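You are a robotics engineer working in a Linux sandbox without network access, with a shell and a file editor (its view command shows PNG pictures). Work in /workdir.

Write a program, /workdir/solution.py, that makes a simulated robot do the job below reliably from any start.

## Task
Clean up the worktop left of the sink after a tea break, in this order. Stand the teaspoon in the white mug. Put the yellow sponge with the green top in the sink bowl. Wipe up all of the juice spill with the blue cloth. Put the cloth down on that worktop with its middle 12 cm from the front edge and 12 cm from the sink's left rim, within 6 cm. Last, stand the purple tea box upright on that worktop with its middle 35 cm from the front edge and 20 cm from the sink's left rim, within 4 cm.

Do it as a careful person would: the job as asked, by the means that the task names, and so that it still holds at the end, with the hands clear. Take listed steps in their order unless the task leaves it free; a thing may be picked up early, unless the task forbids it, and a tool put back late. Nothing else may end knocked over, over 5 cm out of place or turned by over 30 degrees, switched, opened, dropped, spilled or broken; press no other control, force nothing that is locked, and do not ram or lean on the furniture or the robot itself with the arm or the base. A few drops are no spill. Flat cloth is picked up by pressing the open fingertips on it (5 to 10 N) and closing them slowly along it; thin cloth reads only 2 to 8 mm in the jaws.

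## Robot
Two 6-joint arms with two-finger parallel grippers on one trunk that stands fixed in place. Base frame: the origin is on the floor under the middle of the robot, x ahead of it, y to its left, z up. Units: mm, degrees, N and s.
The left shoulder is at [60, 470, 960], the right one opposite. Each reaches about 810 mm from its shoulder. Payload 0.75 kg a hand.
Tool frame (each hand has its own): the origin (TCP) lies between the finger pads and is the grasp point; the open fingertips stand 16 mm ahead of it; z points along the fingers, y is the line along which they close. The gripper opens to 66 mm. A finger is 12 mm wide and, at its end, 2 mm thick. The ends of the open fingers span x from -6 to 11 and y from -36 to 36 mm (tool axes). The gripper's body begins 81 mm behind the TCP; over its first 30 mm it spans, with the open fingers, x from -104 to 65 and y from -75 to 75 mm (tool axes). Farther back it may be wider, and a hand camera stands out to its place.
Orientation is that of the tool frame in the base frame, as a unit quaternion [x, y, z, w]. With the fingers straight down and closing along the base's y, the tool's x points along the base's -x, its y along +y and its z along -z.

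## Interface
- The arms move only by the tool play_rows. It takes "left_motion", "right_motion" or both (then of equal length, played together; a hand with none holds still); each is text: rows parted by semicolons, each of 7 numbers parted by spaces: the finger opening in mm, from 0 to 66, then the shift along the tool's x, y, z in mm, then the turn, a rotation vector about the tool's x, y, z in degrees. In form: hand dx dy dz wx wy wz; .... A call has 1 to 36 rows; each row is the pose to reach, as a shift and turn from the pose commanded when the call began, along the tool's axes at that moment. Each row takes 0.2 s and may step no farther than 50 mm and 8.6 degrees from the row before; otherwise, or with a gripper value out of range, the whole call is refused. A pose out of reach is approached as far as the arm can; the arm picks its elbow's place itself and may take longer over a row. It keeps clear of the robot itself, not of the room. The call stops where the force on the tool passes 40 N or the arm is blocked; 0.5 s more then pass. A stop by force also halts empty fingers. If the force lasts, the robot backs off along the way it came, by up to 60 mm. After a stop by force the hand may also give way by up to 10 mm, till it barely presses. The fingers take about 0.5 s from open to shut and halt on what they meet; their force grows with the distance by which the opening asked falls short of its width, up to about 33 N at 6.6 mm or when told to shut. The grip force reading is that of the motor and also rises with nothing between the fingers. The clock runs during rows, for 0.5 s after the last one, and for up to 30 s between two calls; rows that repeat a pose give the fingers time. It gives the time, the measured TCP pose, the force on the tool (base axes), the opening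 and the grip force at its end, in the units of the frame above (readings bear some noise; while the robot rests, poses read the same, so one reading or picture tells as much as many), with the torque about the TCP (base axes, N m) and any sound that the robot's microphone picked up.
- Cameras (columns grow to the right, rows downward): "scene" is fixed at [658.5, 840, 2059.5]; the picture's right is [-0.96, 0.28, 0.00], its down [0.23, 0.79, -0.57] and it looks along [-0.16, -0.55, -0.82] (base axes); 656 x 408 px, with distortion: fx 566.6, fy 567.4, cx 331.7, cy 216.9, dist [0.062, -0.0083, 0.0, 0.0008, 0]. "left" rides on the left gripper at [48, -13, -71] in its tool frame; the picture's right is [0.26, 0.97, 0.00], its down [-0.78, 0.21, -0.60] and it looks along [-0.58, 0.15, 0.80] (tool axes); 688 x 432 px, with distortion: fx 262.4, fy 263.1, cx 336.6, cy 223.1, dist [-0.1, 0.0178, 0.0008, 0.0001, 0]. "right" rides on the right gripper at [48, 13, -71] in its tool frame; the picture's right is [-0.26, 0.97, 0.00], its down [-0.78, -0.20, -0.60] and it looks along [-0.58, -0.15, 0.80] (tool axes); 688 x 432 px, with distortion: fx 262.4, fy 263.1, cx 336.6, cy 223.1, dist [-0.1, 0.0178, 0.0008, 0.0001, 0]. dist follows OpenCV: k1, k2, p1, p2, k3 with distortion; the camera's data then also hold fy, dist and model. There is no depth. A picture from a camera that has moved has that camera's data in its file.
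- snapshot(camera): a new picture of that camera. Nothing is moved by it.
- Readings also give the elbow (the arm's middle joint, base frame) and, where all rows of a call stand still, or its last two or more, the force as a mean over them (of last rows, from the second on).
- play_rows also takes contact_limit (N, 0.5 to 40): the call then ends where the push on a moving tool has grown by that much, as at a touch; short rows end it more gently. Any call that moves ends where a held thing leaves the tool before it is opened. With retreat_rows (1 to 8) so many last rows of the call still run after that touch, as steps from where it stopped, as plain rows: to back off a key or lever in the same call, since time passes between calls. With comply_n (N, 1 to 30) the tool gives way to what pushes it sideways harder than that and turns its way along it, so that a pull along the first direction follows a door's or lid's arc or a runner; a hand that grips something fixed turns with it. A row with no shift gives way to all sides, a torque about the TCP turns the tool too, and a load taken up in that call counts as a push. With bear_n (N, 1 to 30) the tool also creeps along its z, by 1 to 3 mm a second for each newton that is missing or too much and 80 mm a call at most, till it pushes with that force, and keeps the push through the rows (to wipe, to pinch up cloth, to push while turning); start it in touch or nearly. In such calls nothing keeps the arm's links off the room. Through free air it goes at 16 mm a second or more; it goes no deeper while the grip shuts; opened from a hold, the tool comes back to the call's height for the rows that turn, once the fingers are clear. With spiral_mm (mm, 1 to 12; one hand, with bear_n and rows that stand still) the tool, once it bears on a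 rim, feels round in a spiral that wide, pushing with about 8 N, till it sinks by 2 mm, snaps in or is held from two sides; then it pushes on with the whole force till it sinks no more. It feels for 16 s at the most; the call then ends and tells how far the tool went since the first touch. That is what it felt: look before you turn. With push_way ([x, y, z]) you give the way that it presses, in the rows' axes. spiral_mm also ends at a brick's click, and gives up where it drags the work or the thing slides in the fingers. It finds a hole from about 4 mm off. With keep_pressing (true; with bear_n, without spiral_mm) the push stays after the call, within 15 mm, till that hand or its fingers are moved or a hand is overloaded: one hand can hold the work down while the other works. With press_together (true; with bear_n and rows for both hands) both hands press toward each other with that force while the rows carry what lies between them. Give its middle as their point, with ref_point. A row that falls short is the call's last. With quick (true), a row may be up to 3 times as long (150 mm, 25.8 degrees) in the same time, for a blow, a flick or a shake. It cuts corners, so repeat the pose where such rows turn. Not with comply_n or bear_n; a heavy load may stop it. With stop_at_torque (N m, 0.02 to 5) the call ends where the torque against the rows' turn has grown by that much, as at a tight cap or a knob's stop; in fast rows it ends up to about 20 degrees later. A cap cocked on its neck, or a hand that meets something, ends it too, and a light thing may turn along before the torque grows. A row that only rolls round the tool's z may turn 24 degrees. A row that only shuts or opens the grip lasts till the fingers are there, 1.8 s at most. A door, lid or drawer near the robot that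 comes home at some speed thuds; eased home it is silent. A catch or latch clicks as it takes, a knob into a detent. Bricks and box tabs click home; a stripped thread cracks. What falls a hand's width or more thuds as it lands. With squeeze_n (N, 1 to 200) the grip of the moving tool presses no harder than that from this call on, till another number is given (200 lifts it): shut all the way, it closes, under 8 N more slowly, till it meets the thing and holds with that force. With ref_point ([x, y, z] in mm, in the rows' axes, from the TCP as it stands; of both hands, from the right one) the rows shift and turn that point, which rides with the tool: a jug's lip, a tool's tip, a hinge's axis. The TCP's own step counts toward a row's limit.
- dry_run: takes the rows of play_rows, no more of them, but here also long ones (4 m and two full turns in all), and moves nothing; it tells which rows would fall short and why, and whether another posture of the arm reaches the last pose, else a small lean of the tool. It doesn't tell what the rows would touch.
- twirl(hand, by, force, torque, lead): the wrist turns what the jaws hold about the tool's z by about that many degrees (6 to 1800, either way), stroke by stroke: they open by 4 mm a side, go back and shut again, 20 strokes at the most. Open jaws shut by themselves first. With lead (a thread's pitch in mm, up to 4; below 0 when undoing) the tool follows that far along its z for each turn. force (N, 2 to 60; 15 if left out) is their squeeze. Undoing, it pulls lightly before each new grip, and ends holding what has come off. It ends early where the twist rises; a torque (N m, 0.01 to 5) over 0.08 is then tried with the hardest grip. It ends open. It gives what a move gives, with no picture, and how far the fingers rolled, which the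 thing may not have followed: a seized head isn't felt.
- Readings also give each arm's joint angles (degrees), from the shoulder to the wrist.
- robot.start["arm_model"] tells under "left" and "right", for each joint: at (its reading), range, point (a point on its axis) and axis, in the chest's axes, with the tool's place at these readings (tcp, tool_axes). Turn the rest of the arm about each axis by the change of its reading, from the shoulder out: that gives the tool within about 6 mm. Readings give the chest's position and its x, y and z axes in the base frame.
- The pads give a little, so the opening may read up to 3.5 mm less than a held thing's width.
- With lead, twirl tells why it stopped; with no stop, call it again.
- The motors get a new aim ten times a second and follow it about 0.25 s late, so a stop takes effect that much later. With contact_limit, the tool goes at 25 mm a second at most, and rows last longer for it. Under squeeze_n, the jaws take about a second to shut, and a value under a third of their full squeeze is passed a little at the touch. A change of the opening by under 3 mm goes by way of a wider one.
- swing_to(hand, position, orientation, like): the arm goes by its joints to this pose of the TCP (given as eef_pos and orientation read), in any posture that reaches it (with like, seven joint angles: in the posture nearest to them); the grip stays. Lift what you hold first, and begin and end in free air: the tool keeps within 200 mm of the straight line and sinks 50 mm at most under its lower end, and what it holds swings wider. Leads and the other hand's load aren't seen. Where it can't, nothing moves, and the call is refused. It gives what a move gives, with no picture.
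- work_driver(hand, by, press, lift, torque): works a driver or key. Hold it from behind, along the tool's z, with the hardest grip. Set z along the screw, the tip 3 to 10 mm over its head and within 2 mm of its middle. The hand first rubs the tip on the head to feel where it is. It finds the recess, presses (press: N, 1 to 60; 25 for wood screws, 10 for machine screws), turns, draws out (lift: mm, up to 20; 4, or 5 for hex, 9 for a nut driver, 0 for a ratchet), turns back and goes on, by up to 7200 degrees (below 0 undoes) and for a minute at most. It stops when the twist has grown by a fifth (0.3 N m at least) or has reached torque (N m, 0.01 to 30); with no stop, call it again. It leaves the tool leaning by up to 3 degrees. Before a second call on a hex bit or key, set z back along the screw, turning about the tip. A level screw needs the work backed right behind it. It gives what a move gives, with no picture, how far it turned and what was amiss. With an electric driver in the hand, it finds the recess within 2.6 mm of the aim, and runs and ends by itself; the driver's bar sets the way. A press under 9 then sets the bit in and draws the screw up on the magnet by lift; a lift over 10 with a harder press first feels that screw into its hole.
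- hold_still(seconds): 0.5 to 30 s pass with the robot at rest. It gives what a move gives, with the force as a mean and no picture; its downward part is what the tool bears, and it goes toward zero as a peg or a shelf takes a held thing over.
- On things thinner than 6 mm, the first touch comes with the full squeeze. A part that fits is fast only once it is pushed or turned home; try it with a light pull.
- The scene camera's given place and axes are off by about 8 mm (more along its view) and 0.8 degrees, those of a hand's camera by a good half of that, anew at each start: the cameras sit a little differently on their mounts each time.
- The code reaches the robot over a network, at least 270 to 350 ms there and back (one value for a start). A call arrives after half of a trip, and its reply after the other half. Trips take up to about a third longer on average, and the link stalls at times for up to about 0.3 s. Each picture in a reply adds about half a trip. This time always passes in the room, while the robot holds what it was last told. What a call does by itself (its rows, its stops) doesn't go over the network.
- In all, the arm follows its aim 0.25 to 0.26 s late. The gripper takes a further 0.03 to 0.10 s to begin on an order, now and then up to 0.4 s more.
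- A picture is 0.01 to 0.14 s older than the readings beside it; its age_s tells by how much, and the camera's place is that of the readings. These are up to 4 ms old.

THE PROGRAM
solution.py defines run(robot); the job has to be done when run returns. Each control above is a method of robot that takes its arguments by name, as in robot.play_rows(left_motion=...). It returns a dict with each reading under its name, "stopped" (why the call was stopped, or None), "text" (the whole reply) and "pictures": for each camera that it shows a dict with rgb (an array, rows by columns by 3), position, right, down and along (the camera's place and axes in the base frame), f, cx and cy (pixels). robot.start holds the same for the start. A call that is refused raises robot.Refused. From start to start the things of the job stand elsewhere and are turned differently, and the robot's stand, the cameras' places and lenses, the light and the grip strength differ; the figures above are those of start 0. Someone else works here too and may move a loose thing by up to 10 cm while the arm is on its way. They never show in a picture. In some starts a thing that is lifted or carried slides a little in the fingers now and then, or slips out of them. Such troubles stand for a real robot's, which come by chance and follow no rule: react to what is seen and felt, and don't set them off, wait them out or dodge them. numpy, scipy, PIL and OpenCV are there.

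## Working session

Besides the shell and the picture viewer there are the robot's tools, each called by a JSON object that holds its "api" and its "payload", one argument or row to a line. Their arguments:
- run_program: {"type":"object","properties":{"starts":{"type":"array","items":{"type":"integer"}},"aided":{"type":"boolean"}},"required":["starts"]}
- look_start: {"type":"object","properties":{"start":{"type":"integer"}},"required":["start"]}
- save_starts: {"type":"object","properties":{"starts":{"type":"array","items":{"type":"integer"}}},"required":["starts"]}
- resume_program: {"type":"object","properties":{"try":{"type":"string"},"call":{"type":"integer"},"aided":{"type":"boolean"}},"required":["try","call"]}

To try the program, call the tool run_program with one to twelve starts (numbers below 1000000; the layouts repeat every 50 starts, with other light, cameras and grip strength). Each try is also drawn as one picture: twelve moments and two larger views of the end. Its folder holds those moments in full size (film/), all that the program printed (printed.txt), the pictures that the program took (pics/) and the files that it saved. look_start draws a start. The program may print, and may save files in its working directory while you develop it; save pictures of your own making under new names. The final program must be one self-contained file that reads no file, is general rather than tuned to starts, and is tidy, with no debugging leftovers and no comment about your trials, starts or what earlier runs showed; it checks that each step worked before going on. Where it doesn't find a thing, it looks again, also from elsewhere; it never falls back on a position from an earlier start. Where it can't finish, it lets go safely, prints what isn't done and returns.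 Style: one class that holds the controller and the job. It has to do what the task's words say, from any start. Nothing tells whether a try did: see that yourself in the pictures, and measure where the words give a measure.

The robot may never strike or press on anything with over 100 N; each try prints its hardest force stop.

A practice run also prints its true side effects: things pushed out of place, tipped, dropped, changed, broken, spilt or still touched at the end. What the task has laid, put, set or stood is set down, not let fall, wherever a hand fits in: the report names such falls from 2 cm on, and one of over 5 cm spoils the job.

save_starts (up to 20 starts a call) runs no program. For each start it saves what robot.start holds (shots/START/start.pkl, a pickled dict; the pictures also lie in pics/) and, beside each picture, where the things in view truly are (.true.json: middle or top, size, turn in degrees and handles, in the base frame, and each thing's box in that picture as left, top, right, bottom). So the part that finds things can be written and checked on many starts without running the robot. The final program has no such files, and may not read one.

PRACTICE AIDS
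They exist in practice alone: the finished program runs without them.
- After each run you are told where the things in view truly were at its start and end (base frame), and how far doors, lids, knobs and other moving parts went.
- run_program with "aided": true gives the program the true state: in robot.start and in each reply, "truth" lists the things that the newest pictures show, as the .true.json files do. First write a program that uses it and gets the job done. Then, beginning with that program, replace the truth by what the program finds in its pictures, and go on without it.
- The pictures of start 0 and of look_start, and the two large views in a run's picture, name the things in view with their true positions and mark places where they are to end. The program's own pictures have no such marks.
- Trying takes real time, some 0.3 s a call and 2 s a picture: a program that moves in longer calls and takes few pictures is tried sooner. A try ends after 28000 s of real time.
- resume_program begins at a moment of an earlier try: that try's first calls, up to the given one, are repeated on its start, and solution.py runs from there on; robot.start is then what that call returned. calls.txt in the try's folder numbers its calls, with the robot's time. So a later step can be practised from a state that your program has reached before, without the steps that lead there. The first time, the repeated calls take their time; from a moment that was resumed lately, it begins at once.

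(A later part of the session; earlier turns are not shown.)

```bash
cd /workdir && sed -n 420,860p core.py
```

```text
    def choose(self, hand, options, obstacles, room=15.0, **form):
        """Of options (cost, turn, places), the cheapest that is in easy reach and has room; None if there is none.

        Each new attempt at a step weighs them a little differently.
        """
        best, least = None, np.inf
        whims = np.random.default_rng(self.attempt).uniform(0, 1.5 * self.attempt, len(options))
        for cost, index in sorted((option[0] + whim, i) for i, (option, whim) in enumerate(zip(options, whims))):
            if cost >= least:
                break
            _, turn, places = options[index]
            motors = [None]
            for place in places:
                motors.append(self.posture(hand, place, turn, motors[-1]))
                if motors[-1] is None:
                    break
            else:
                _, _, elbow, twist, bend, roll = np.abs(motors[1:]).T
                strains = [EASY_ELBOW - elbow.min(), elbow.max() - 138, 20 - bend.min(), roll.max() - 143]
                cost += (np.maximum(strains, 0) ** 2).sum() / 30 + 0.02 * (twist.max() + roll.max())
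                if cost < least:
                    free = self.clearance(self.body(hand, motors[1:], **form), obstacles)
                    cost += max(room - free, 0) ** 2 / 8
                    if cost < least and free > -12:
                        best, least = (cost, turn, places), cost
        return best

    # ------------------------------------------------------------------- cameras

    def look(self, hand):
        """A new view of a hand's camera."""
        view = dict(self.robot.snapshot(camera=hand)["pictures"][hand], hand=hand, opening=self.width(hand))
        shift, axes = self.mount[hand]
        turn = self.camera_axes(view) @ axes.T
        view["motors"] = self.motors(hand, (view["position"] - turn @ shift, turn))
        view["eye"], view["axes"] = self.camera_pose(hand, view["motors"], self.offset[hand])
        return view

    def true_mount(self, hand, offset):
        shift, axes = self.mount[hand]
        return shift + offset[6:9], self.turn(offset[9:12]) @ axes

    def camera_pose(self, hand, motors, offset):
        place, turn = self.chain(hand, motors + offset[:6])[:2]
        shift, axes = self.true_mount(hand, offset)
        return place + offset[12:] + turn @ shift, turn @ axes

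    @staticmethod
    def project(view, points, camera=None):
        """Pixels (..., 2) of points (..., 3); far outside the picture for what is out of view."""
        eye, axes = camera or (view["eye"], view["axes"])
        local = (points - eye) @ axes
        depth = np.maximum(local[..., 2], 1e-3)
        x, y = local[..., 0] / depth, local[..., 1] / depth
        k1, k2, p1, p2, k3 = view.get("dist", np.zeros(5))
        r2 = np.minimum(x * x + y * y, 9.0)
        radial = 1 + r2 * (k1 + r2 * (k2 + r2 * k3))
        u = view["f"] * (x * radial + 2 * p1 * x * y + p2 * (r2 + 2 * x * x)) + view["cx"]
        v = view.get("fy", view["f"]) * (y * radial + p1 * (r2 + 2 * y * y) + 2 * p2 * x * y) + view["cy"]
        return np.where((r2 < 9.0)[..., None], np.stack([u, v], -1), -1e4)

    @staticmethod
    def rays(view, pixels):
        """Unit rays of pixels, in the camera's axes."""
        lens = np.array([[view["f"], 0, view["cx"]], [0, view.get("fy", view["f"]), view["cy"]], [0, 0, 1]])
        flat = cv2.undistortPointsIter(np.asarray(pixels, float).reshape(-1, 1, 2), lens,
                                       np.array(view.get("dist", np.zeros(5)), float), None, None, (3, 50, 1e-6))
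        rays = np.c_[flat.reshape(-1, 2), np.ones(len(flat))]
        return rays / np.linalg.norm(rays, axis=1, keepdims=True)

    # --------------------------------------------------------------- calibration

    def survey(self):
        """Looks at the worktop from several sides with either hand."""
        self.views = []
        for hand in ("right", "left"):
            self.park(OTHER[hand])
            for x, y, z, heading, outward, sideways in SURVEY[hand]:
                bearing = self.bearing(hand, (x, y))
                turn = self.turn(sideways * self.heading(bearing)) @ self.attitude(heading, outward, bearing)
                self.travel(hand, self.lifted(hand, (x, y, z), turn, z), turn, step=40)
                self.views.append(self.look(hand))

    def find_fingers(self, hand):
        """A picture in which only the open fingers are dark; stores where they hide the view."""
        light = np.percentile([v["rgb"].max(2) for v in self.views if v["hand"] == hand], 80, axis=0)
        dark = ndimage.binary_opening(light < 0.42 * np.percentile(light, 80), iterations=2)
        labels = ndimage.label(dark)[0]
        self.fingers[hand] = ndimage.binary_dilation(dark & np.isin(labels, labels[-3]), iterations=5)
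        return ndimage.gaussian_filter(light, 0.7)

    def match_views(self):
        """Pairs of views and their rays that show the same feature."""
        sift, found = cv2.SIFT_create(0, 3, 0.008, 12), []
        for view in self.views:
            grey = (255 * (cv2.cvtColor(view["rgb"], cv2.COLOR_RGB2GRAY) / 255) ** 0.6).astype(np.uint8)
            keys = [k for k in sift.detect(grey, (~self.fingers[view["hand"]]).astype(np.uint8)) if k.size < 14]
            keys, marks = sift.compute(grey, keys)
            found.append((self.rays(view, np.array([k.pt for k in keys]) - 0.25),
                          np.sqrt(marks / marks.sum(1, keepdims=True))))
        pairs, rays = [], []
        for i, (rays_i, marks_i) in enumerate(found):
            for j, (rays_j, marks_j) in enumerate(found[:i]):
                distance = np.sqrt(np.maximum(2 - 2 * marks_i @ marks_j.T, 0))
                best, (first, second) = distance.argmin(1), np.partition(distance, 1, axis=1)[:, :2].T
                good = (first < 0.75 * second) & (distance.argmin(0)[best] == np.arange(len(best)))
                pairs += [(i, j)] * good.sum()
                rays.append(np.stack([rays_i[good], rays_j[best[good]]], 1))
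        return np.array(pairs), np.concatenate(rays)

    def finger_outline(self, hand, light, reach):
        """Points on the fingers' edges, the pixels where they show and the edges' normals there."""
        share = np.linspace(0, 1, 8)[:, None, None]
        points = (FINGER_EDGES[:, 0] + share * (FINGER_EDGES[:, 1] - FINGER_EDGES[:, 0])).reshape(-1, 3)
        along = np.tile(FINGER_EDGES[:, 1] - FINGER_EDGES[:, 0], (8, 1))
        points, along = np.r_[points, points * [1, -1, 1]], np.r_[along, along * [-1, 1, -1]]
        view, camera = self.robot.start["pictures"][hand], self.true_mount(hand, self.offset[hand])
        pixels = self.project(view, points, camera)
        normals = (self.project(view, points + 0.01 * along, camera) - pixels)[:, ::-1] * [-1, 1]
        normals /= np.linalg.norm(normals, axis=1, keepdims=True)
        steps = np.arange(-reach, reach, 0.1)
        lines = pixels[:, None] + steps[:, None] * normals[:, None]
        slope = np.gradient(ndimage.map_coordinates(light, [lines[..., 1], lines[..., 0]]), axis=1)
        return points, pixels + steps[slope.argmax(1), None] * normals, normals

    def calibrate(self):
        """Fits the joints' offsets and the cameras' mounts so that all views and the fingers agree."""
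        light = {hand: self.find_fingers(hand) for hand in HANDS}
        pairs, rays = self.match_views()
        own = {hand: np.array([v["hand"] == hand for v in self.views]) for hand in HANDS}
        motors = np.array([v["motors"] for v in self.views])
        spread = np.tile(OFFSET_SPREAD, 2)

        def mismatch(offsets):
            eyes, axes = np.zeros((len(motors), 3)), np.zeros((len(motors), 3, 3))
            for hand, offset in zip(HANDS, offsets.reshape(2, -1)):
                eyes[own[hand]], axes[own[hand]] = self.camera_pose(hand, motors[own[hand]], offset)
            sight = np.einsum("nkij,nkj->nki", axes[pairs], rays)
            normals = np.cross((eyes[pairs[:, 1]] - eyes[pairs[:, 0]])[:, None], sight)
            return self.views[0]["f"] * (normals[:, 0] * sight[:, 1]).sum(1) / np.linalg.norm(normals, axis=(1, 2))

        def errors(offsets, outlines, tolerance):
            parts = [mismatch(offsets)]
            for hand, offset, (points, pixels, normals) in zip(HANDS, offsets.reshape(2, -1), outlines):
                shown = self.project(self.robot.start["pictures"][hand], points, self.true_mount(hand, offset))
                parts.append(((shown - pixels) * normals).sum(1))
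            misses = np.concatenate(parts) / tolerance
            return np.r_[tolerance * np.sign(misses) * np.sqrt(np.log1p(misses ** 2)), offsets / spread]

        offsets = np.zeros(len(spread))
        for reach, tolerance in ((35, 6.0), (15, 2.0), (4, 0.7)):
            outlines = [self.finger_outline(hand, light[hand], reach) for hand in HANDS]
            offsets = least_squares(errors, offsets, x_scale=spread, max_nfev=30, args=(outlines, tolerance)).x
            self.offset = dict(zip(HANDS, offsets.reshape(2, -1)))
        if (np.abs(mismatch(offsets)) < 1.5).sum() < 150:
            self.offset = {hand: np.zeros(15) for hand in HANDS}
            raise Mishap("the views of the hand cameras do not agree")
        self.apply_offsets()

    def apply_offsets(self):
        for view in self.views:
            view["eye"], view["axes"] = self.camera_pose(view["hand"], view["motors"], self.offset[view["hand"]])
        self.attitudes = {hand: self.pose(hand)[1] for hand in HANDS}

    def level_arms(self):
        """Mends each arm's height, so that its views of the flat spill agree best at the height of the worktop."""
        heights = np.arange(-8.0, 9.0)
        for hand in HANDS:
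            views, blurs = [view for view in self.views if view["hand"] == hand], []
            for height in heights:
                share = np.nan_to_num(self.share(views, [JUICE, BROWN], height))[self.soiled]
                blurs.append((share * (1 - share)).sum() / (share.sum() + 1) + 1e-4 * height ** 2)
            self.offset[hand][14] -= heights[np.argmin(blurs)]
            note('level', hand, heights[np.argmin(blurs)])
        self.apply_offsets()

    # ---------------------------------------------------------------- perception

    def flat(self, view, picture, height=0.0):
        """What a picture shows of each cell of the grid, at a height over the worktop."""
        pixels = self.project(view, GRID + (self.top + height) * UP).astype(np.float32)
        return cv2.remap(picture.astype(np.float32), pixels, None, cv2.INTER_LINEAR)

    def outline(self, view, pieces, camera=None):
        """The pixels that convex pieces cover."""
        covered = np.zeros(view["rgb"].shape[:2], np.uint8)
        for piece in pieces:
            pixels = self.project(view, piece, camera)
            pixels = pixels[pixels[:, 0] > -5e3]
            if len(pixels) > 2:
                cv2.fillConvexPoly(covered, cv2.convexHull(np.int32(16 * pixels)), 1, shift=4)
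        return covered

    @staticmethod
    def tints(view):
        """Brightness, redness and blueness of each pixel, as logarithms."""
        red, green, blue = cv2.split(np.log(cv2.GaussianBlur(view["rgb"].astype(np.float32), (0, 0), 0.8) + 4))
        return np.dstack([green, red - green, blue - green])

    def learn_casts(self):
        """Takes the worktop's tint in each camera as its white."""
        middle = (np.abs(GRID[..., 0] - 560) < 180) & (np.abs(GRID[..., 1] - 300) < 300)
        for hand in HANDS:
            seen = np.concatenate([self.flat(v, self.tints(v))[middle] for v in self.views if v["hand"] == hand])
            self.cast[hand] = np.median(seen[seen[:, 0] > 4], axis=0)

    def colours(self, view):
        """What each pixel of a view shows."""
        if "colours" not in view:
            hand = view["hand"]
            light, red, blue = cv2.split(self.tints(view) - self.cast[hand])
            hue, strength = np.degrees(np.arctan2(blue, red)), np.hypot(red, blue)
            around = np.log(cv2.medianBlur(view["rgb"][..., 1].copy(), 25) + 4.0) - self.cast[hand][0]
            dark = cv2.morphologyEx(np.uint8((light < -1) & (strength < 0.2)), cv2.MORPH_OPEN, np.ones((17, 17)))
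            finger = np.concatenate([np.linspace(*ends, 4) for ends in zip(FINGER, FINGER[1:])])
            finger = np.hstack([finger[1:], finger[:-1]]) + [0, view["opening"] / 2, 0]
            dark |= self.outline(view, [*finger, *finger * [1, -1, 1]], self.true_mount(hand, self.offset[hand]))
            colours = np.select(
                [cv2.dilate(dark, np.ones((7, 7))) > 0,
                 (strength > 0.28) & (hue > -148) & (hue < -122), (strength > 0.32) & (hue >= -122) & (hue < -66),
                 (strength > 0.36) & (hue >= -66) & (hue < -35), (strength > 0.2) & (hue >= -66) & (hue < -20),
                 (strength > 0.1) & (hue >= -20) & (hue < 85), (strength > 0.2) & (hue >= 85) & (hue < 140),
                 (red - blue > 0.06) & (hue > -85) & (hue < -20),
                 (strength < 0.1) & (red - blue > 0.02) & (np.abs(light - around) > 0.15), strength < 0.1],
                [HIDDEN, GREEN, YELLOW, JUICE, BROWN, PURPLE, BLUE, GREY, GREY, BARE], HIDDEN).astype(np.uint8)
            # Juice blotches the cloth purple and brown.
            near_blue = cv2.GaussianBlur(np.float32(colours == BLUE), (0, 0), 14) > 0.04
            colours[near_blue & np.isin(colours, [PURPLE, BROWN, JUICE])] = BLUE
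            view["colours"] = colours
        return view["colours"]

    def share(self, views, colours, height=0.0):
        """For each cell, the share of the views that show it in these colours; NaN where none shows it."""
        shown = sum(self.flat(view, np.isin(self.colours(view), colours), height) for view in views)
        seen = sum(self.flat(view, self.colours(view) != HIDDEN, height) for view in views)
        return np.where(seen > 0.5, shown / np.maximum(seen, 0.5), np.nan)

    def find_worktop(self):
        """Finds the worktop's front edge and the corner that it makes with the line of the sink's left rim."""
        rise = seen = 0
        for view in self.views:
            light = self.flat(view, np.where(self.fingers[view["hand"]], np.nan, self.tints(view)[..., 0]))
            step = np.gradient(np.where(ndimage.binary_erosion(light > 1), light, np.nan), axis=0)
            rise, seen = rise + np.clip(np.nan_to_num(step), -0.1, 0.1), seen + np.isfinite(step)
        edge, slope, y = np.meshgrid(np.arange(200, 480.0), np.arange(-0.2, 0.2, 0.004), np.arange(-450, 600, 10.0))
        lines = self.read(rise / (seen + 2), np.stack([edge + slope * y, y], -1)).sum(-1)
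        best = np.unravel_index(lines.argmax(), lines.shape)
        self.corner = np.array([edge[best][0], 0, self.top])
        self.worktop = self.turn(-np.degrees(np.arctan(slope[best][0])) * UP)
        depths, lefts = np.mgrid[-40:680.0, -350:250.0]
        steel = self.read(np.nan_to_num(self.share(self.views, [GREY])), self.spot(depths, lefts))
        rim = np.convolve(steel[270:480].mean(0), np.repeat([-1, 1], 60), "valid")
        if rim.max() < 35:
            raise Mishap("the sink's left rim is not to be seen")
        self.corner = self.spot(0, lefts[0, rim.argmax() + 60])
        across = steel[:, max(rim.argmax() - 140, 0):max(rim.argmax() - 80, 1)].mean(1)
        self.sink = depths[np.convolve(across, np.repeat([1, -1], 60), "valid")[:250].argmax() + 60, 0]

    @staticmethod
    def read(cells, places):
        """The values of a map of the grid at places."""
        index = (places[..., :2] - GRID[0, 0, :2]) / CELL
        return ndimage.map_coordinates(cells, np.moveaxis(index, -1, 0), order=1)

    @staticmethod
    def largest(cells):
        """The largest connected patch of these cells."""
        labels = ndimage.label(cells)[0]
        return labels == 1 + np.argmax(np.bincount(labels.ravel(), minlength=2)[1:])

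    def spot(self, depth, left, height=0.0):
        """The place that lies so far from the front edge, from the sink's left rim and over the worktop."""
        return self.corner + np.stack(np.broadcast_arrays(depth, left, height), -1) @ self.worktop.T

    def placed(self, pieces, pose):
        """The pieces of a thing at a pose: the x, y and z of its foot and its heading."""
        turn = self.turn(pose[3] * UP)
        return [piece @ turn.T + pose[:3] for piece in pieces]

    def pieces(self, but=None):
        """The convex pieces of all that is known to be on the worktop."""
        pieces = [piece for name, pose in self.places.items() if name != but
                  for piece in self.placed(self.shapes[name][0][1], pose)]
        if self.cloth is not None and but != "cloth":
            rim = self.cloth[ConvexHull(self.cloth[:, :2]).vertices]
            pieces.append(np.r_[rim, rim + 35 * UP])
        return pieces

    def evidence(self, view, name):
        """For each layer of a thing: 1 where a pixel speaks for it, below 0 where it speaks against it."""
        colours = self.colours(view)
        unknown = cv2.dilate(self.outline(view, self.pieces(name)), np.ones((7, 7))) > 0
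        if "doubtful" not in view:
            tiles = [self.spot(depth + np.array([0, 0, 50, 50]), left + np.array([0, 50, 0, 50]))
                     for depth in range(0, 600, 50) for left in range(-495, 800, 50) if left > 0 or depth < 90]
            fringe = cv2.morphologyEx(np.uint8(np.isin(colours, [JUICE, YELLOW])), cv2.MORPH_OPEN, np.ones((7, 7)))
            view["doubtful"] = (colours == GREY) & (self.outline(view, tiles) <= cv2.dilate(fringe, np.ones((15, 15))))
        layers = []
        for own, _ in self.shapes[name]:
            weights = np.full(9, -0.4, np.float32)
            weights[[HIDDEN, BLUE, BARE]], weights[own] = (0, 0, -1), 1
            layers.append(np.where(unknown | view["doubtful"] & (GREY in own), 0, weights[colours]))
        return [cv2.GaussianBlur(layer, (0, 0), 1.2) for layer in layers]

    def guesses(self, name, views, proofs, level, region):
        """A few rough poses at which the footprint of a thing covers most of its colours."""
        pieces = self.shapes[name][0][1]
        height = max(piece[:, 2].max() for piece in pieces)
        heights = level - self.top + (np.array([0.15, 0.5, 0.95]) if height > 20 else np.array([0.9])) * height
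        maps = np.array([[self.flat(view, proof[0], z) for z in heights] for view, proof in zip(views, proofs)])
        evidence = (maps.sum(0) / (np.abs(maps).sum(0) + 0.5)).mean(0)
        for heading in range(0, 360, 10):
            footprint = np.zeros((71 * 4, 71 * 4), np.float32)
            for piece in self.placed(pieces, np.array([0, 0, 0, heading])):
                cv2.fillConvexPoly(footprint, cv2.convexHull(np.int32(piece[:, 1::-1] * 4 / CELL + 142)), 1)
            footprint = cv2.resize(footprint, (71, 71), interpolation=cv2.INTER_AREA)
            kernel = cv2.GaussianBlur(footprint, (0, 0), 0.8) - 0.9 * cv2.GaussianBlur(footprint, (0, 0), 4)
            match = np.where(region, cv2.filter2D(evidence, -1, kernel), -np.inf)
            yield np.array([*GRID[np.unravel_index(match.argmax(), match.shape)][:2], level, heading])

    def support(self, name, pose, views, proofs):
        """How much of a thing the views show at a pose, and how well that agrees with its colours (-1 to 1)."""
        pieces = self.placed(self.shapes[name][0][1], pose)[:1 if name == "mug" else None]
        points = np.concatenate([part * piece + (1 - part) * piece.mean(0) for piece in pieces for part in (0.3, 0.7)])
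        votes = np.array([ndimage.map_coordinates(proof[0], self.project(view, points).T[::-1], order=1)
                          for view, proof in zip(views, proofs)])
        return (np.abs(votes).max(0) > 0.05).mean(), votes.sum() / (np.abs(votes).sum() + 1)

    def locate(self, name, views, near=None):
        """The pose at which the outline of a thing fits the views; None if they do not show it well."""
        if near is None:
            level, region = self.top, np.abs((GRID - self.corner) @ self.worktop[:, 0] - 240) < 250
        else:
            level, region = near[2], np.linalg.norm(GRID[..., :2] - near[:2], axis=2) < 150
        proofs = [self.evidence(view, name) for view in views]
        pose = max(self.guesses(name, views, proofs, level, region), key=lambda p: self.fit(name, p, views, proofs))
        views, proofs = zip(*sorted(zip(views, proofs), key=lambda pair: self.fit(name, pose, *zip(pair)))[-5:])
        pose = self.refine(name, pose, views, proofs)
        pose = max((pose + [0, 0, 0, by] for by in range(0, 360, 3)), key=lambda p: self.fit(name, p, views, proofs))
        pose = self.refine(name, pose, views, proofs)
        self.quality = shown, agreement = self.support(name, pose, views, proofs)
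        return pose if shown > 0.6 and agreement > (0.45 if name == "spoon" else 0.65) else None

    def fit(self, name, pose, views, proofs):
        """The sum of the evidence within the outline of a thing."""
        total = 0.0
        for layer, (_, pieces) in enumerate(self.shapes[name]):
            pieces = self.placed(pieces, pose)
            for view, proof in zip(views, proofs):
                cover = self.outline(view, pieces)
                total += cv2.mean(proof[layer], cover)[0] * cv2.countNonZero(cover)
        return total

    def refine(self, name, pose, views, proofs):
        best = self.fit(name, pose, views, proofs)
        for size in (4, 2, 1, 0.5):
            while True:
                ways = np.r_[self.turn(pose[3] * UP).T[:2] @ np.eye(3, 4), [[0, 0, 0, 1]]]
                trials = pose + size * np.r_[ways, -ways]
                fits = [self.fit(name, trial, views, proofs) for trial in trials]
                if max(fits) <= best:
                    break
                best, pose = max(fits), trials[np.argmax(fits)]
        return pose

    def find_cloth(self, views):
        """The places on the worktop that the cloth covers; None unless the views show nearly all of it."""
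        blue = self.share(views, [BLUE], 12)
        cells = ndimage.binary_closing((blue > 0.5) & (GRID[..., 1] < 650), iterations=5)
        cells = self.largest(ndimage.binary_opening(ndimage.binary_fill_holes(cells), iterations=2))
        border = ndimage.binary_dilation(cells, iterations=2) & ~cells
        if cells.sum() * CELL ** 2 > 4000 and np.isnan(blue[border]).mean() < 0.25:
            return GRID[cells] + self.top * UP
        return None

    def find_juice(self, views):
        """Notes where juice is left. Once the spill is known, a pale smear counts too, and so does what is hidden."""
        stains = [JUICE, BROWN] if self.soiled is None else [JUICE, BROWN, GREY]
        covers = self.pieces() + [self.body(hand, [self.motors(hand)]) for hand in self.load]
        shown = seen = 0
        for view in views:
            colours = self.colours(view)
            cloth = cv2.morphologyEx(np.uint8(colours == BLUE), cv2.MORPH_CLOSE, np.ones((35, 35)))
            free = (cv2.dilate(self.outline(view, covers) | cloth, np.ones((13, 13))) == 0) & (colours != HIDDEN)
            shown, seen = shown + self.flat(view, free & np.isin(colours, stains)), seen + self.flat(view, free)
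        depth, left = np.moveaxis((GRID - self.corner) @ self.worktop[:, :2], -1, 0)
        cells = (shown > 0.6 * np.maximum(seen, 0.6)) & (depth > 15) & (depth < 490) & (left > 12) & (left < 600)
        if self.soiled is not None:
            self.spill = (cells | self.spill & (seen < 0.6)) & self.soiled
        elif self.largest(cells).sum() * CELL ** 2 > 400:
            self.soiled = ndimage.distance_transform_edt(~self.largest(cells)) * CELL < 70
            self.spill = cells & self.soiled
            self.level_arms()

    def take_stock(self):
        """Looks round and finds everything that is still of concern."""
        self.survey()
        if not self.cast:
            self.calibrate()
            self.learn_casts()
        if self.sink is None:
            self.find_worktop()
        self.places, self.cloth = {}, self.find_cloth(self.views)
        for name in self.wanted:
            pose = self.locate(name, self.views)
            if pose is not None:
                self.places[name] = pose
        self.find_juice(self.views)

    def where(self, name):
        if name not in self.places:
            raise Mishap(f"the {name} is not to be seen")
        return self.places[name]

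    def glance(self, hand):
        """A new view; follows the things that it shows to have left their places."""
        view = self.look(hand)
        if hand in self.load:
            return view
        for name, pose in list(self.places.items()):
            shown, agreement = self.support(name, pose, [view], [self.evidence(view, name)])
            if name != "spoon" and shown > 0.5 and agreement < 0.3:
                pose = self.locate(name, [view], pose)
                if pose is None:
                    raise Mishap(f"the {name} has left its place")
                self.places[name] = pose
        return view

    def behold(self, hand, place, turn, distance=130.0):
        """A view of a place from a distance along the fingers."""
        stand, obstacles = place - distance * turn[:, 2] + 15 * turn[:, 0], self.obstacles(hand)
        for height in stand[2] + np.arange(0, 160, 20):
            above = self.lifted(hand, stand, turn, height)
            if self.clearance(self.body(hand, [self.posture(hand, above, turn)]), obstacles) > 25:
                break
        self.travel(hand, above, turn)
        return self.glance(hand)

    def watch(self, place, stand):
        """A view of a place from the right hand, which stays clear of the left one."""
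        heading = self.angle(place - stand)
```

```bash
cd /workdir && sed -n 860,1300p core.py
```

```text
        heading = self.angle(place - stand)
        slope = np.degrees(np.arctan2(np.linalg.norm((place - stand)[:2]) + 80, stand[2] - place[2] + 15))
        turn = self.attitude(heading, min(slope - 12, 58))
        self.travel("right", self.lifted("right", stand, turn, stand[2]), turn)
        return self.glance("right")

    # ------------------------------------------------------------------ handling

    def holds(self, hand):
        return self.width(hand) > GRIPS[self.load[hand]["name"]].least

    def take(self, hand, name, points, foot):
        """Notes what the shut fingers hold and where it came from."""
        place, turn = self.pose(hand)
        self.load[hand] = dict(name=name, points=(points - place) @ turn, foot=(foot - place) @ turn,
                               turn=turn, home=foot)
        if not self.holds(hand):
            raise Mishap(f"the fingers have missed the {name}")
        self.places.pop(name, None)

    def let_go(self, hand, opening=66.0):
        self.load.pop(hand, None)
        self.grip(hand, opening, 2, squeeze_n=200)

    def grasps(self, hand, name):
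        """Ways to grip a thing, as (cost, turn, places)."""
        pose = self.where(name)
        options, axis = [], self.heading(pose[3])
        if name == "spoon":
            for flip, lean in product((0, 180), range(-30, 41, 10)):
                insertion = self.plan_insertion(hand, FINGERTIP + 82 * axis @ self.attitude(pose[3] + flip, lean, pose[3]))
                base = 0.1 * abs(lean - 10) + 0.01 * min(lean, 0) ** 2 + (0 if flip else 3)
                base += 60 if insertion is None or insertion[0] > 25 else insertion[0]
                for along, side, skew in product((86, 78), range(-35, 36, 7), (0, -10, 10)):
                    turn = self.turn(side * axis) @ self.attitude(pose[3] + flip + skew, lean, pose[3] + skew)
                    cost = base + 0.015 * side ** 2 + 0.4 * abs(skew) + 0.6 * (86 - along)
                    options.append((cost, turn, pose[:3] - along * axis - turn @ FINGERTIP + 0.1 * abs(side) * UP))
        elif name == "sponge":
            for flip, lean, along in product((0, 180), range(-40, 41, 5), (0, -12, 12)):
                turn = self.attitude(pose[3] + flip, lean)
                cost = 0.003 * lean ** 2 + 0.2 * abs(along)
                options.append((cost, turn, pose[:3] + along * axis + (5 + 0.05 * abs(lean)) * UP - turn @ FINGERTIP))
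        else:
            for flip, lean in product((0, 180), range(20, 60, 4)):
                turn = self.attitude(pose[3] + flip, lean)
                options.append((0.04 * (lean - 48) ** 2, turn, pose[:3] + 67 * UP))
        return [(cost, turn, [place, place + (GRIPS[name].hover + 14) * UP]) for cost, turn, place in options]

    def plan_grasp(self, hand, name):
        return self.choose(hand, self.grasps(hand, name), self.obstacles(hand, name), opening=GRIPS[name].opening)

    def approach(self, hand, name):
        """Comes nearer to a thing look by look, till the fingers are just over it; gives the place to grip it."""
        def planned():
            grasp = self.plan_grasp(hand, name)
            if grasp is None:
                raise Mishap(f"the {hand} hand cannot get at the {name}")
            return grasp[1:]

        for _ in range(4):
            before = self.where(name)
            middle = np.concatenate(self.placed(self.shapes[name][-1][1], before)).mean(0)
            turn = planned()[0]
            if name == "tea box":
                turn = self.attitude(self.angle(turn[:, 1]) - 90, 5)
            found = self.locate(name, [self.behold(hand, middle, turn, 115)], before)
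            if found is None:
                found = self.locate(name, self.look_round(hand, middle), before)
            if found is None:
                raise Mishap(f"the {name} has left its place")
            self.places[name] = found
            if np.linalg.norm(found[:2] - before[:2]) > 25:
                continue
            turn, (place, above) = planned()
            self.opening[hand] = GRIPS[name].opening
            self.travel(hand, above, turn, 25, self.posture(hand, place, turn))
            self.settle(hand, place + GRIPS[name].hover * UP)
            view = self.glance(hand)
            proofs = [self.evidence(view, name)]
            closer = self.refine(name, found, [view], proofs)
            shift = self.placed([(place - found[:3]) @ self.turn(found[3] * UP)], closer)[0] - place
            agreement = self.support(name, closer, [view], proofs)[1]
            note(name, 'found', found, 'closer', closer - found, agreement, 'shift', shift @ turn)
            if agreement > (0.1 if name == "spoon" else 0.5) and np.linalg.norm(shift) < 12 and abs(shift @ turn[:, 1]) < 5:
                return place + 0.5 * (shift @ turn[:, 1]) * turn[:, 1] * [1, 1, 0]
            self.rise(hand, 40)
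            self.opening[hand] = 66.0
        raise Mishap(f"the {name} does not stay in its place")

    def straddle_box(self, hand, place):
        """The open fingers are barely wider than the box, so they feel their way past its rim."""
        grip, across = GRIPS["tea box"], self.attitudes[hand][:, 1]
        for aside in (0, -2.5, 2.5, -4.5, 4.5):
            above = place + (grip.hover - 3) * UP + aside * across
            if aside:
                self.rise(hand, above[2] + 14 - self.pose(hand)[0][2])
                self.settle(hand, above)
            self.press(hand, above, place[2])
            if self.pose(hand)[0][2] < place[2] + 7:
                self.grip(hand, 50.0, 4, squeeze_n=grip.squeeze)
                if self.width(hand) > grip.least:
                    return
                self.grip(hand, grip.opening)
            note('box blocked', self.pose(hand)[0] - above, self.width(hand))
        raise Mishap("the fingers do not get past the rim of the tea box")

    def pick(self, hand, name):
        """Grips a thing and lifts it a little."""
        place, grip = self.approach(hand, name), GRIPS[name]
        above = place + (grip.hover - 3) * UP
        self.move(hand, above, rest=1)
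        if name == "spoon":
            # The handle is flat, so the fingertips shut along the worktop.
            aim = self.press(hand, above, place[2] - 10)
            if aim is not None:
                self.grip(hand, 15.0)
                self.move(hand, aim - 3 * UP, rest=1, pressing=True)
        elif name == "tea box":
            self.straddle_box(hand, place)
        else:
            self.move(hand, place, step=6, rest=1)
        self.grip(hand, 0.0, 6 if name == "sponge" else 2, squeeze_n=grip.squeeze)
        note(name, 'gripped', (self.pose(hand)[0] - place) @ self.attitudes[hand], self.width(hand))
        if name == "sponge":
            self.shapes[name] = SPONGE_ON_ITS_SIDE if self.width(hand) < 36 else THINGS[name]
        pose = self.where(name)
        self.take(hand, name, np.concatenate(self.placed(self.shapes[name][0][1], pose)), pose[:3])
        self.rise(hand, 32, step=10)

    def look_round(self, hand, place):
        """Views of a place and its surroundings from three sides."""
        bearing = self.bearing(hand, place)
        return [self.behold(hand, place, self.attitude(bearing + by, 25, bearing), 200) for by in (-50, 0, 50)]

    def lower_load(self, hand, goal, tilts=(0,), slack=0.0, along=None):
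        """Carries the load to a place, if need be turned to lie `along` a heading, and lowers it till it bears."""
        load, bearing = self.load[hand], self.bearing(hand, goal)
        hover, facing = GRIPS[load["name"]].hover, self.angle(load["turn"][:, 1]) - 90
        shifts = [0 * UP] + [part * slack * self.heading(way) for way in range(0, 360, 45) for part in (0.5, 1)]
        options = []
        for spin, tilt in product(range(-165, 166, 15), tilts):
            turn = (self.turn(tilt * self.heading(bearing - 90)) @ self.turn((bearing + spin - facing) * UP)
                    @ load["turn"])
            cost = 0.02 * abs(spin) + 0.3 * abs(tilt)
            cost += 0 if along is None else 30 * np.sin(np.radians(bearing + spin - along)) ** 2
            for shift in shifts:
                place = goal + shift - turn @ load["foot"]
                options.append((cost + 0.3 * np.linalg.norm(shift), turn, [place, place + (hover + 14) * UP]))
        choice = self.choose(hand, options, self.obstacles(hand), 25, opening=66)
        if choice is None:
            raise Mishap(f"there is no room to set the {load['name']} down")
        _, turn, (place, _) = choice
        self.travel(hand, place + 32 * UP, turn, 22, self.posture(hand, place, turn))
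        self.move(hand, place + 21 * UP, step=8, rest=1)
        aim = self.press(hand, place + 21 * UP, place[2] - 12)
        note('set down', load['name'], choice[0], place, aim, self.pose(hand)[0], self.width(hand))

    def set_down(self, hand, goal, **choices):
        """Leaves the load at a place and takes the hand away from it."""
        name = self.load[hand]["name"]
        self.lower_load(hand, goal, **choices)
        self.let_go(hand)
        if name == "cloth":
            self.move(hand, self.pose(hand)[0] - 30 * self.attitudes[hand][:, 2] + 10 * UP, step=10)
        self.rise(hand, 52, step=10)
        if name == "sponge":
            self.shed_sponge(hand)

    def shed_sponge(self, hand):
        """Makes sure that the sponge does not cling to a fingertip, while it cannot yet fall from it."""
        place, turn = self.pose(hand)[0], self.attitudes[hand]

        def clings(side):
            self.move(hand, place + 12 * side * turn[:, 1], turn, step=12, rest=1)
            view = self.look(hand)
            tip = self.project(view, FINGERTIP + [0, 33 * side, 0], self.true_mount(hand, self.offset[hand]))
            pixels = np.argwhere(np.isin(self.colours(view), [GREEN, YELLOW]))[:, ::-1]
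            note('clings', side, (np.linalg.norm(pixels - tip, axis=1) < 18).sum())
            return (np.linalg.norm(pixels - tip, axis=1) < 18).sum() > 15

        for depth, slide in ((24, 0), (20, 0), (16, 25), (16, -25), (12, 0), (12, 0)):
            if not (clings(1) or clings(-1)):
                return
            self.move(hand, place - depth * UP, step=12)
            self.grip(hand, 34.0, 2)
            self.grip(hand, 66.0, 2)
            if slide:
                self.move(hand, place - 32 * UP + slide * turn[:, 0] * [1, 1, 0], step=12)
            self.move(hand, place + 5 * UP, step=10)

    def recover(self):
        """Puts back what the hands still hold, and raises them."""
        self.state = self.robot.hold_still(seconds=2)
        for hand in HANDS:
            try:
                if hand in self.load and self.holds(hand):
                    self.rise(hand, 25)
                    self.set_down(hand, self.load[hand]["home"], tilts=(0, 10, 20), slack=40)
                self.let_go(hand)
                self.rise(hand, min(self.top + 170 - self.pose(hand)[0][2], 60))
                self.rise(hand, self.top + 170 - self.pose(hand)[0][2])
            except (Mishap, self.robot.Refused) as error:
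                print("while clearing the hands:", error)

    # ----------------------------------------------------------------------- job

    def plan_insertion(self, hand, bowl):
        """How to hold a spoon whose bowl lies at this place of the tool frame, so that it stands on the mug's floor."""
        mug = self.where("mug")
        way = (bowl - [3, 0, 12]) * [1, 0, 1]
        end = bowl * [1, 0, 1] + 23 * way / np.linalg.norm(way)
        options = []
        for spin, slope, inward in product(range(-75, 76, 15), (66, 72, 78, 84), (8, 14)):
            heading, lean = self.bearing(hand, mug) + spin, slope - np.degrees(np.arctan2(way[2], abs(way[0])))
            turn = self.attitude(heading + (0 if way[0] > 0 else 180), lean, heading)
            place = mug[:3] - inward * self.heading(heading) + 8 * UP - turn @ end
            if lean < 96:
                options.append((0.03 * abs(spin + 20) + 0.1 * abs(slope - 72), turn,
                                [place + height * UP for height in (0, 60, 120)]))
        choice = self.choose(hand, options, self.obstacles(hand, "spoon"), loaded=False, opening=GRIPS["spoon"].opening)
        return choice if choice and choice[0] < 45 else None

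    def insert_spoon(self, hand):
        load = self.load[hand]
        for _ in range(3):
            mug, choice = self.where("mug"), self.plan_insertion(hand, load["foot"] + 7 * load["turn"][2])
            if choice is None:
                load["home"] = load["home"] - 70 * self.heading(self.bearing(hand, load["home"]))
                raise Mishap("the spoon has to be gripped anew to go into the mug")
            _, turn, (place, _, _) = choice
            note('insertion', choice[0])
            self.travel(hand, place + 120 * UP, turn, 30, self.posture(hand, place, turn))
            self.settle(hand, place + 105 * UP)
            self.watch(mug[:3] + 60 * UP, self.spot(190, 0, 210))
            if self.where("mug") is mug:
                break
        self.move(hand, place + 21 * UP, step=12, rest=1)
        aim = self.press(hand, place + 21 * UP, place[2] - 3, lag=3)
        note('spoon down', aim, self.pose(hand)[0] - place)
        self.let_go(hand, 30.0)
        self.move(hand, self.pose(hand)[0] - 45 * turn[:, 2] + 10 * UP, step=15)
        self.opening[hand] = 66.0
        self.rise(hand, 60, step=25)

    def spoon_stands(self, hand):
        """Whether the spoon's handle shows over the mug's rim."""
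        views = self.look_round(hand, self.where("mug")[:3] + 110 * UP)
        proofs = [self.evidence(view, "handle") for view in views]
        poses = [np.r_[self.where("mug")[:3], heading] for heading in range(0, 360, 3)]
        pose = self.refine("handle", max(poses, key=lambda p: self.fit("handle", p, views, proofs)), views, proofs)
        shown, agreement = self.support("handle", pose, views, proofs)
        note('handle', pose - poses[0], shown, agreement)
        return shown > 0.4 and agreement > 0.2 and np.linalg.norm(pose[:3] - poses[0][:3]) < 15

    def stand_spoon(self):
        hand = "left"
        self.park("right")
        if not (self.attempt and self.spoon_stands(hand)):
            self.pick(hand, "spoon")
            if not 4 < self.width(hand) < 12:
                raise Mishap("the spoon has turned in the fingers")
            self.insert_spoon(hand)
            self.park("right")
            if not self.spoon_stands(hand):
                raise Mishap("the spoon is not to be seen in the mug")
        self.places.pop("spoon", None)
        self.wanted.remove("spoon")

    def sink_sponge(self):
        if self.plan_grasp("right", "sponge") is None:
            self.park("right")
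            self.pick("left", "sponge")
            between = self.spot(80, 0) * [1, 0, 1] + [0, 50, 0]
            self.set_down("left", between, slack=50, along=self.bearing("right", between))
            self.places["sponge"] = np.r_[self.pose("left")[0][:2], self.top, self.angle(self.attitudes["left"][:, 0])]
        self.park("left")
        self.pick("right", "sponge")
        goal = self.spot(self.sink + 155, -160, -138)
        walls = [self.spot(*np.meshgrid(depths, lefts, (-200, 0))).reshape(-1, 3)
                 for depths, lefts in (((0, self.sink + 40), (-600, 0)), ((0, 600), (-55, 0)))]
        self.walls = [ConvexHull(wall).equations for wall in walls]
        self.set_down("right", goal, tilts=(0, 6, 12, 18), slack=30)
        view = self.behold("right", goal, self.attitude(self.bearing("right", goal), 20), 230)
        self.walls = []
        shown = self.share([view], [GREEN, YELLOW], goal[2] + 20 - self.top) > 0.5
        area = (shown & (np.linalg.norm(GRID[..., :2] - goal[:2], axis=2) < 150)).sum() * CELL ** 2
        note('sponge area', area)
        if not 1500 < area < 14000:
            raise Mishap("the sponge is not to be seen in the sink")
        self.wanted.remove("sponge")

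    def pinch_cloth(self, hand):
        """Presses the open fingertips on the cloth's middle, closes them along it and lifts it."""
        for _ in range(3):
            if self.cloth is None:
                raise Mishap("the cloth is not to be seen")
            middle = self.cloth.mean(0)
            bearing = self.bearing(hand, middle)
            view = self.behold(hand, middle + 30 * self.heading(bearing), self.attitude(bearing, 40), 170)
            self.cloth = self.find_cloth([view])
            if self.cloth is None:
                self.cloth = self.find_cloth([view] + self.look_round(hand, middle))
            if self.cloth is not None and np.linalg.norm(self.cloth.mean(0) - middle) < 20:
                break
        else:
            raise Mishap("the cloth does not stay in its place")
        options = []
        for inward, spin in product(range(0, 71, 10), (-5, -20, 10, -40, 30)):
            turn = self.attitude(bearing + spin, 45)
            place = middle - inward * self.heading(bearing) + 8 * UP - turn @ [8, 0, 16]
            options.append((0.15 * inward + 0.1 * abs(spin), turn, [place, place + 30 * UP]))
        choice = self.choose(hand, options, self.obstacles(hand, "cloth"), opening=66)
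        if choice is None:
            raise Mishap(f"the {hand} hand cannot get at the cloth")
        _, turn, (place, above) = choice
        self.travel(hand, above, turn, 25, self.posture(hand, place, turn))
        self.move(hand, place + 10 * UP, step=8, rest=1)
        aim = self.press(hand, place + 10 * UP, place[2] - 20, lag=13)
        note('cloth', middle, place, aim, self.pose(hand)[0])
        for opening in (55.0, 44.0, 33.0, 22.0, 11.0, 0.0):
            self.grip(hand, opening, squeeze_n=200)
        note('cloth width', self.width(hand))
        self.take(hand, "cloth", 0.85 * self.cloth[::9] + 0.15 * middle, middle)
        self.cloth = None
        self.rise(hand, 55)

    def plan_strokes(self, hand, spill):
        """The turn of the hand and the corners of a path to and fro over these places."""
        middle, options = spill.mean(0), []
        for spin, lean, margin, inward in product(range(-60, 61, 15), (47, 41), (35, 20, 5), (0, 10, 20, 30)):
            heading = self.bearing(hand, middle) + spin
            turn, axes = self.attitude(heading, lean), self.turn(heading * UP)
            (near, right, _), (far, left, _) = np.percentile((spill - middle) @ axes, (0, 100), axis=0)
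            lanes = (near + far) / 2 + np.repeat([0, -0.3, 0.3, 0], 2) * max(far - near, 60)
            ends = np.tile([right - margin, left + margin, left + margin, right - margin], 2)
            tips = np.c_[np.minimum(lanes, lanes.max() - inward), ends, np.full(8, 15)]
            cost = 0.05 * abs(spin) + 0.3 * (47 - lean) + 0.3 * (35 - margin) + 0.3 * inward
            options.append((cost, turn, middle + tips @ axes.T - turn @ [8, 0, 16]))
        choice = self.choose(hand, options, self.obstacles(hand))
        if choice is None:
            raise Mishap("the cloth cannot get at the spill")
        return choice[1:]

    def wipe_spill(self):
        hand = "left"
        if self.spill is None:
            raise Mishap("the spill is not to be seen")
        for lag in (11, 14, 14, 16, 16, 16):
            if self.spill.sum() < 2:
                return
            self.park("right")
            if hand not in self.load:
                self.pinch_cloth(hand)
            spill = GRID[self.spill] + self.top * UP
            turn, places = self.plan_strokes(hand, spill)
            self.travel(hand, self.lifted(hand, places[0], turn, places[0][2] + 40), turn, step=25)
            self.move(hand, places[0] + 12 * UP, step=10, rest=1)
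            aim = self.press(hand, places[0] + 12 * UP, places[0][2] - 25, lag)
            if aim is None:
                raise Mishap("the cloth does not meet the worktop")
            note('wipe', aim - places[0], self.pose(hand)[0])
            for place in places[1:]:
                self.move(hand, place + aim - places[0], step=12, pressing=True)
            self.rise(hand, 50)
            self.travel(hand, self.pose(hand)[0] - 170 * self.heading(self.bearing(hand, aim)) + 110 * UP, turn, 25)
            stands = self.spot(120, -70, 220), self.spot(250, -80, 190)
            self.find_juice([self.watch(spill.mean(0), stand) for stand in stands])
            note('juice left', self.spill.sum())
        if self.spill.sum() >= 2:
            raise Mishap("some juice is left")

    def lay_cloth(self):
        hand, goal = "left", self.spot(*CLOTH_GOAL)
        self.park("right")
        if hand not in self.load:
            self.pinch_cloth(hand)
        self.set_down(hand, goal, tilts=(0, -15, -30), slack=30)
        self.cloth = self.find_cloth(self.look_round(hand, goal))
        note('cloth at', self.cloth is None or self.cloth.mean(0) - goal)
        if self.cloth is None or np.linalg.norm(self.cloth.mean(0) - goal) > 45:
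            raise Mishap("the cloth does not lie at its place")

    def stand_box(self):
        hand, goal = "left", self.spot(*BOX_GOAL)
        self.pick(hand, "tea box")
        self.set_down(hand, goal, slack=16)
        view = self.behold(hand, goal + 77 * UP, self.attitude(self.bearing(hand, goal), 40))
        pose = self.locate("tea box", [view], np.r_[goal, 0])
        note('box at', pose, goal)
        if pose is None or np.linalg.norm(pose[:3] - goal) > 28:
            raise Mishap("the tea box does not stand at its place")
        self.places["tea box"] = pose

    def run(self):
        steps = {"stand the teaspoon in the mug": self.stand_spoon, "put the sponge in the sink": self.sink_sponge,
                 "wipe up the juice": self.wipe_spill, "put the cloth down": self.lay_cloth,
                 "stand the tea box at its place": self.stand_box}
        undone, known = [], False
        for words, step in steps.items():
            for self.attempt in range(ATTEMPTS):
                try:
                    if not known:
                        self.take_stock()
                    known = True
                    step()
                    break
                except (Mishap, self.robot.Refused) as error:
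                    print(f"{words}: {error}")
                    known = False
                    self.recover()
            else:
                undone.append(words)
        for hand in HANDS:
            self.park(hand)
        print("Not done: " + "; ".join(undone) if undone else "The job is done.")


def run(robot):
    TeaBreakCleaner(robot).run()
```

```bash
cd /workdir && ls; ls dev; cat dev/mk.sh; cat dev/tail.py; cat dev/ed.py; cat dev/nt.sh; cat dev/mock.py
```

```text
cache
core.py
dev
pics
runs
shots
solution.py
start0
v
ba.py
base0.py
base1.py
boxfit.py
cache.py
core_v1.py
core_v2.py
core_v3.py
e1.py
e2.py
e3.py
e4.py
e5.py
e6.py
e_box.py
e_sponge.py
ed.py
fing.py
fr.py
fric.py
inhand.py
kin.py
lab.py
lat.py
lay.py
ld.py
mk.sh
mock.py
mont.py
nt.sh
replay.py
res.py
sm.py
sn2.py
snaps.py
sp.py
spill.py
stub10.py
t1.py
t10.py
t11.py
t12.py
t13.py
t14.py
t15.py
t16.py
t2.py
t20.py
t21.py
t3.py
t4.py
t5.py
t6.py
t7.py
t8.py
t9.py
tail.py
tp.py
tr.py
#!/bin/sh
cd /workdir; cat core.py dev/tail.py $1 > solution.py; python3 -c "import solution"


import pickle, time, traceback
np.set_printoptions(precision=1,suppress=True,linewidth=200)
NOTES=[]
def note(*a):
    NOTES.append(str(len(LOG)-1)+' '+' '.join('%.2f'%x if isinstance(x,(float,np.floating)) else str(x) for x in a))
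class Logged:
    def __init__(s,robot):
        global LOG
        s.r=robot; s.start=robot.start; s.Refused=robot.Refused; LOG=s.log=[('start',{},robot.start)]; s.truth={}; s.take(robot.start)
    def take(s,r):
        for t in r.get('truth') or []: s.truth[t['name']]=t
    def __getattr__(s,n):
        f=getattr(s.r,n)
        def g(**k):
            r=f(**k); s.log.append((n,k,r)); s.take(r)
            if n!='snapshot':
                extra=[l[:200] for l in r['text'].split('\n') if not l.startswith(('time_s','left_','right_','chest')) and 'joints allow' not in l]
                if extra: note('t',r['time_s'],extra)
            return r
        return g
def run(robot):
    r=Logged(robot); c=TeaBreakCleaner(r)
    try: experiment(c,r) if 'experiment' in globals() else c.run()
    except Exception: note(traceback.format_exc()); print('CRASH',traceback.format_exc()[-300:])
    finally:
        pickle.dump(r.log,open('log.pkl','wb')); open('notes.txt','w').write('\n'.join(NOTES)+'\n')
        pickle.dump({k:v for k,v in c.__dict__.items() if k not in('robot','views','state') and not callable(v)},open('ctl.pkl','wb'))
s=open('/workdir/core.py').read()
def rep(a,b,n=1):
    global s
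    assert s.count(a)>=1,('missing',a)
    assert n==0 or s.count(a)==n,('count',s.count(a),a)
    s=s.replace(a,b)
def between(a,b,new):
    global s
    i=s.index(a); j=s.index(b,i) if b else len(s); s=s[:i]+new+s[j:]
def save(): open('/workdir/core.py','w').write(s)
#!/bin/sh
for r in "$@"; do echo "== $r"; grep -v "head pan\|stops so far" /workdir/runs/$r/notes.txt | cut -c1-190; done
# kinematic mock: python3 mock.py first last [jitter]
import sys,io,contextlib,time; sys.path[:0]=['/workdir','/workdir/dev']
import core,pickle,numpy as np; from core import *; from lay import layout
np.set_printoptions(precision=0,suppress=True,linewidth=200)
N=[]; core.note=lambda *a:N.append(a)
class R:
    class Refused(Exception): pass
    def hold_still(s,**k): return s.start
START=pickle.load(open('/workdir/shots/0/start.pkl','rb'))
MUGS={5:(139,433,88),10:(152,444,124),14:(250,470,0),16:(160,450,150),17:(162,508,168),18:(200,450,60)}
class M(TeaBreakCleaner):
    def __init__(s,n,seed=None):
        r=R(); r.start=START; s.q={h:np.array(START[h+'_joint angles'])[JOINTS] for h in HANDS}; super().__init__(r)
        fx,ry,P,T=layout(n); s.corner=np.array([fx,ry,850.]); s.worktop=np.eye(3); s.sink=116
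        C=np.array(T['sponge']['corners']); P['sponge'][3]=s.angle(max([C[1]-C[0],C[2]-C[1]],key=lambda v:np.linalg.norm(v[:2])))
        P['spoon'][:3]+=45*s.heading(P['spoon'][3])
        if 'mug' not in P: m=MUGS[n]; P['mug']=np.array([fx+m[0],ry+m[1],850,m[2]])
        if seed is not None:
            g=np.random.default_rng(seed*100+n)
            for h in HANDS: s.offset[h][:6]=g.normal(0,[1,.3,.3,2,2,2])
            for k in P:
                for _ in range(50):
                    p=P[k]+np.r_[g.uniform(-30,30,2),0,g.uniform(0,360)]; pts=np.concatenate(s.placed(THINGS[k][0][1],p))
                    O=[ConvexHull(x).equations for o in P if o!=k for x in s.placed(THINGS[o][0][1],P[o])]
                    if s.clearance(pts,O)>12 and pts[:,0].min()>fx-12: P[k]=p; break
        s.T=P; s.P0={k:v.copy() for k,v in P.items()}
        xy=GRID[...,:2]-[fx,ry]; s.tc=GRID[(abs(xy[...,0]-54)<52)&(abs(xy[...,1]+103)<105)]+850*UP
        s.ts=np.hypot((xy[...,0]-311)/38,(xy[...,1]-138)/50)<1; s.W={}; s.rows=0; s.tag=''; s.pos=[]
    def warn(s,k,v):
        import inspect; st=[f.function for f in inspect.stack(0)[2:7]]; k=k+'@'+'<'.join(x[:9] for x in st if x not in('move','run','<module>','<listcomp>'))[:40]; s.W[k]=min(s.W.get(k,1e9),round(v))
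    def motors(s,h,pose=None): return s.q[h]
    def width(s,h): return s.opening[h]%50 and s.opening[h] or {'spoon':7.4,'sponge':55,'cloth':9,'tea box':60}[s.tag]
    def pick(s,h,n): s.tag=n; super().pick(h,n)
    def pinch_cloth(s,h): s.tag='cloth'; super().pinch_cloth(h)
    def play(s,h,path,rest=0,**o):
        if not len(path): return
        Q=np.r_[[s.q[h]],path]; s.rows+=len(path); p,t=s.chain(h,Q+s.offset[h][:6])[:2]; lo,hi=s.model[h]['range'].T
        if np.linalg.norm(np.diff(p,axis=0),axis=1).max()>46 or np.linalg.norm(s.turn_vector(t[1:]@t[:-1].transpose(0,2,1)),axis=1).max()>8: s.warn('ROW',0)
        m=np.minimum(Q-lo,hi-Q).min()
        if m<1: s.warn('limit',m)
        if Q[:,2].min()<36: s.warn('elbow',Q[:,2].min())
        if (np.abs(Q[:,4]).min()<6 or np.ptp(np.sign(Q[:,4]))) and (h in s.load and s.tag!='spoon' or len(Q)<4): s.warn('wrist',np.abs(Q[:,4]).min())
        B=s.body(h,Q); Bh=(p[:,None]+HAND@t.transpose(0,2,1)).reshape(-1,3); over=lambda B:(B[:,0]>s.corner[0])&((B[:,1]>s.corner[1]-55)|(B[:,0]<s.corner[0]+150))
        for X,lim in((B,846),(Bh,858)):
            if over(X).any() and X[over(X),2].min()<lim-(3 if X is B else 0) and s.tag!='cloth': s.warn('top',X[over(X),2].min()-850)
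        d=s.clearance(Bh,[ConvexHull(x+s.model[h]['point'][1]).equations for x in STAND])
        if d<8: s.warn('trunk',d)
        if Q[:,2].max()>150: s.warn('folded',-Q[:,2].max())
        for k,v in s.T.items():
            X=Bh if k==s.tag or (k,s.tag)==('mug','spoon') and p[:,2].min()<1065 and np.ptp(p[:,:2],axis=0).max()<50 else B
            d=s.clearance(X,[ConvexHull(x).equations for x in s.placed(THINGS[k][0][1],v)])
            if d<5: s.warn('hit '+k,d)
        if h in s.load and s.tag=='tea box':
            tl=np.degrees(np.arccos((t[:,2]@s.load[h]['turn'][2]).clip(-1,1))).max()
            if tl>4: s.warn('tilt',-tl)
        s.q[h]=s.aim[h]=Q[-1]
    def press(s,h,place,lowest,lag=4):
        if s.tag=='tea box' and h not in s.load: return None
        a=np.r_[place[:2],lowest+{3:3,4:11,13:20}.get(lag,22)]; s.move(h,a); return a
    def take(s,h,n,pts,foot):
        s.yaw0=s.T.pop(n)[3] if n!='cloth' else 0; super().take(h,n,pts,foot); s.pos.append(f'{n[:3]}{h[0]}:ln{np.degrees(np.arccos(min(1,-s.attitudes[h][2,2]))):.0f},e{s.q[h][2]:.0f}')
    def let_go(s,h,opening=66.):
        if h in s.load:
            L=s.load[h]; p,t=s.pose(h); f=p+t@L['foot']
            if L['name']=='cloth': s.tc=(p+L['points']@t.T)*[1,1,0]+850*UP
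            elif abs(f[2]-850)<15: s.T[L['name']]=np.r_[f[:2],850,s.yaw0+s.angle((t@L['turn'].T)[:,0])]
            if L['name'] in('cloth','tea box'): s.pos.append('d%.0f'%np.linalg.norm((f-s.spot(*(CLOTH_GOAL if L['name']=='cloth' else BOX_GOAL)))[:2]))
        super().let_go(h,opening)
    def look(s,h): return {'hand':h}
    def glance(s,h): return s.look(h)
    def colours(s,v): return np.zeros((4,4))
    def project(s,*a): return np.zeros(2)
    def locate(s,n,v,near=None): return s.T.get(n)
    def evidence(s,*a): pass
    def refine(s,n,p,*a): return p
    def support(s,*a): return 1,1
    def spoon_stands(s,*a): return 'spoon' not in s.T
    def sponge_in_sink(s,*a): return 'sponge' not in s.T
    def share(s,*a): return np.linalg.norm(GRID[...,:2]-s.spot(270,-160)[:2],axis=2)<40
    def find_cloth(s,v): return s.tc
    def find_juice(s,v): s.spill=s.ts=s.ts&False
    def take_stock(s):
        s.tag=''; s.survey(); s.places=dict(s.T); s.cloth,s.spill=s.tc,s.ts
if __name__=='__main__':
  for seed in ([None] if len(sys.argv)<4 else map(int,sys.argv[3].split(','))):
    for n in range(int(sys.argv[1]),int(sys.argv[2])+1):
        m=M(n,seed); f=io.StringIO(); t=time.time()
        try:
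            with contextlib.redirect_stdout(f): m.run()
        except Mishap as e: print('CRASH',e)
        msg=list(dict.fromkeys(l.split(': ',1)[-1][:45] for l in f.getvalue().split('\n') if l and l!='The job is done.'))
        if seed is None or m.W or msg: print(n,seed or '',' '.join(m.pos) if seed is None else '',m.W or '',msg or '','%.0fs'%(time.time()-t))
```

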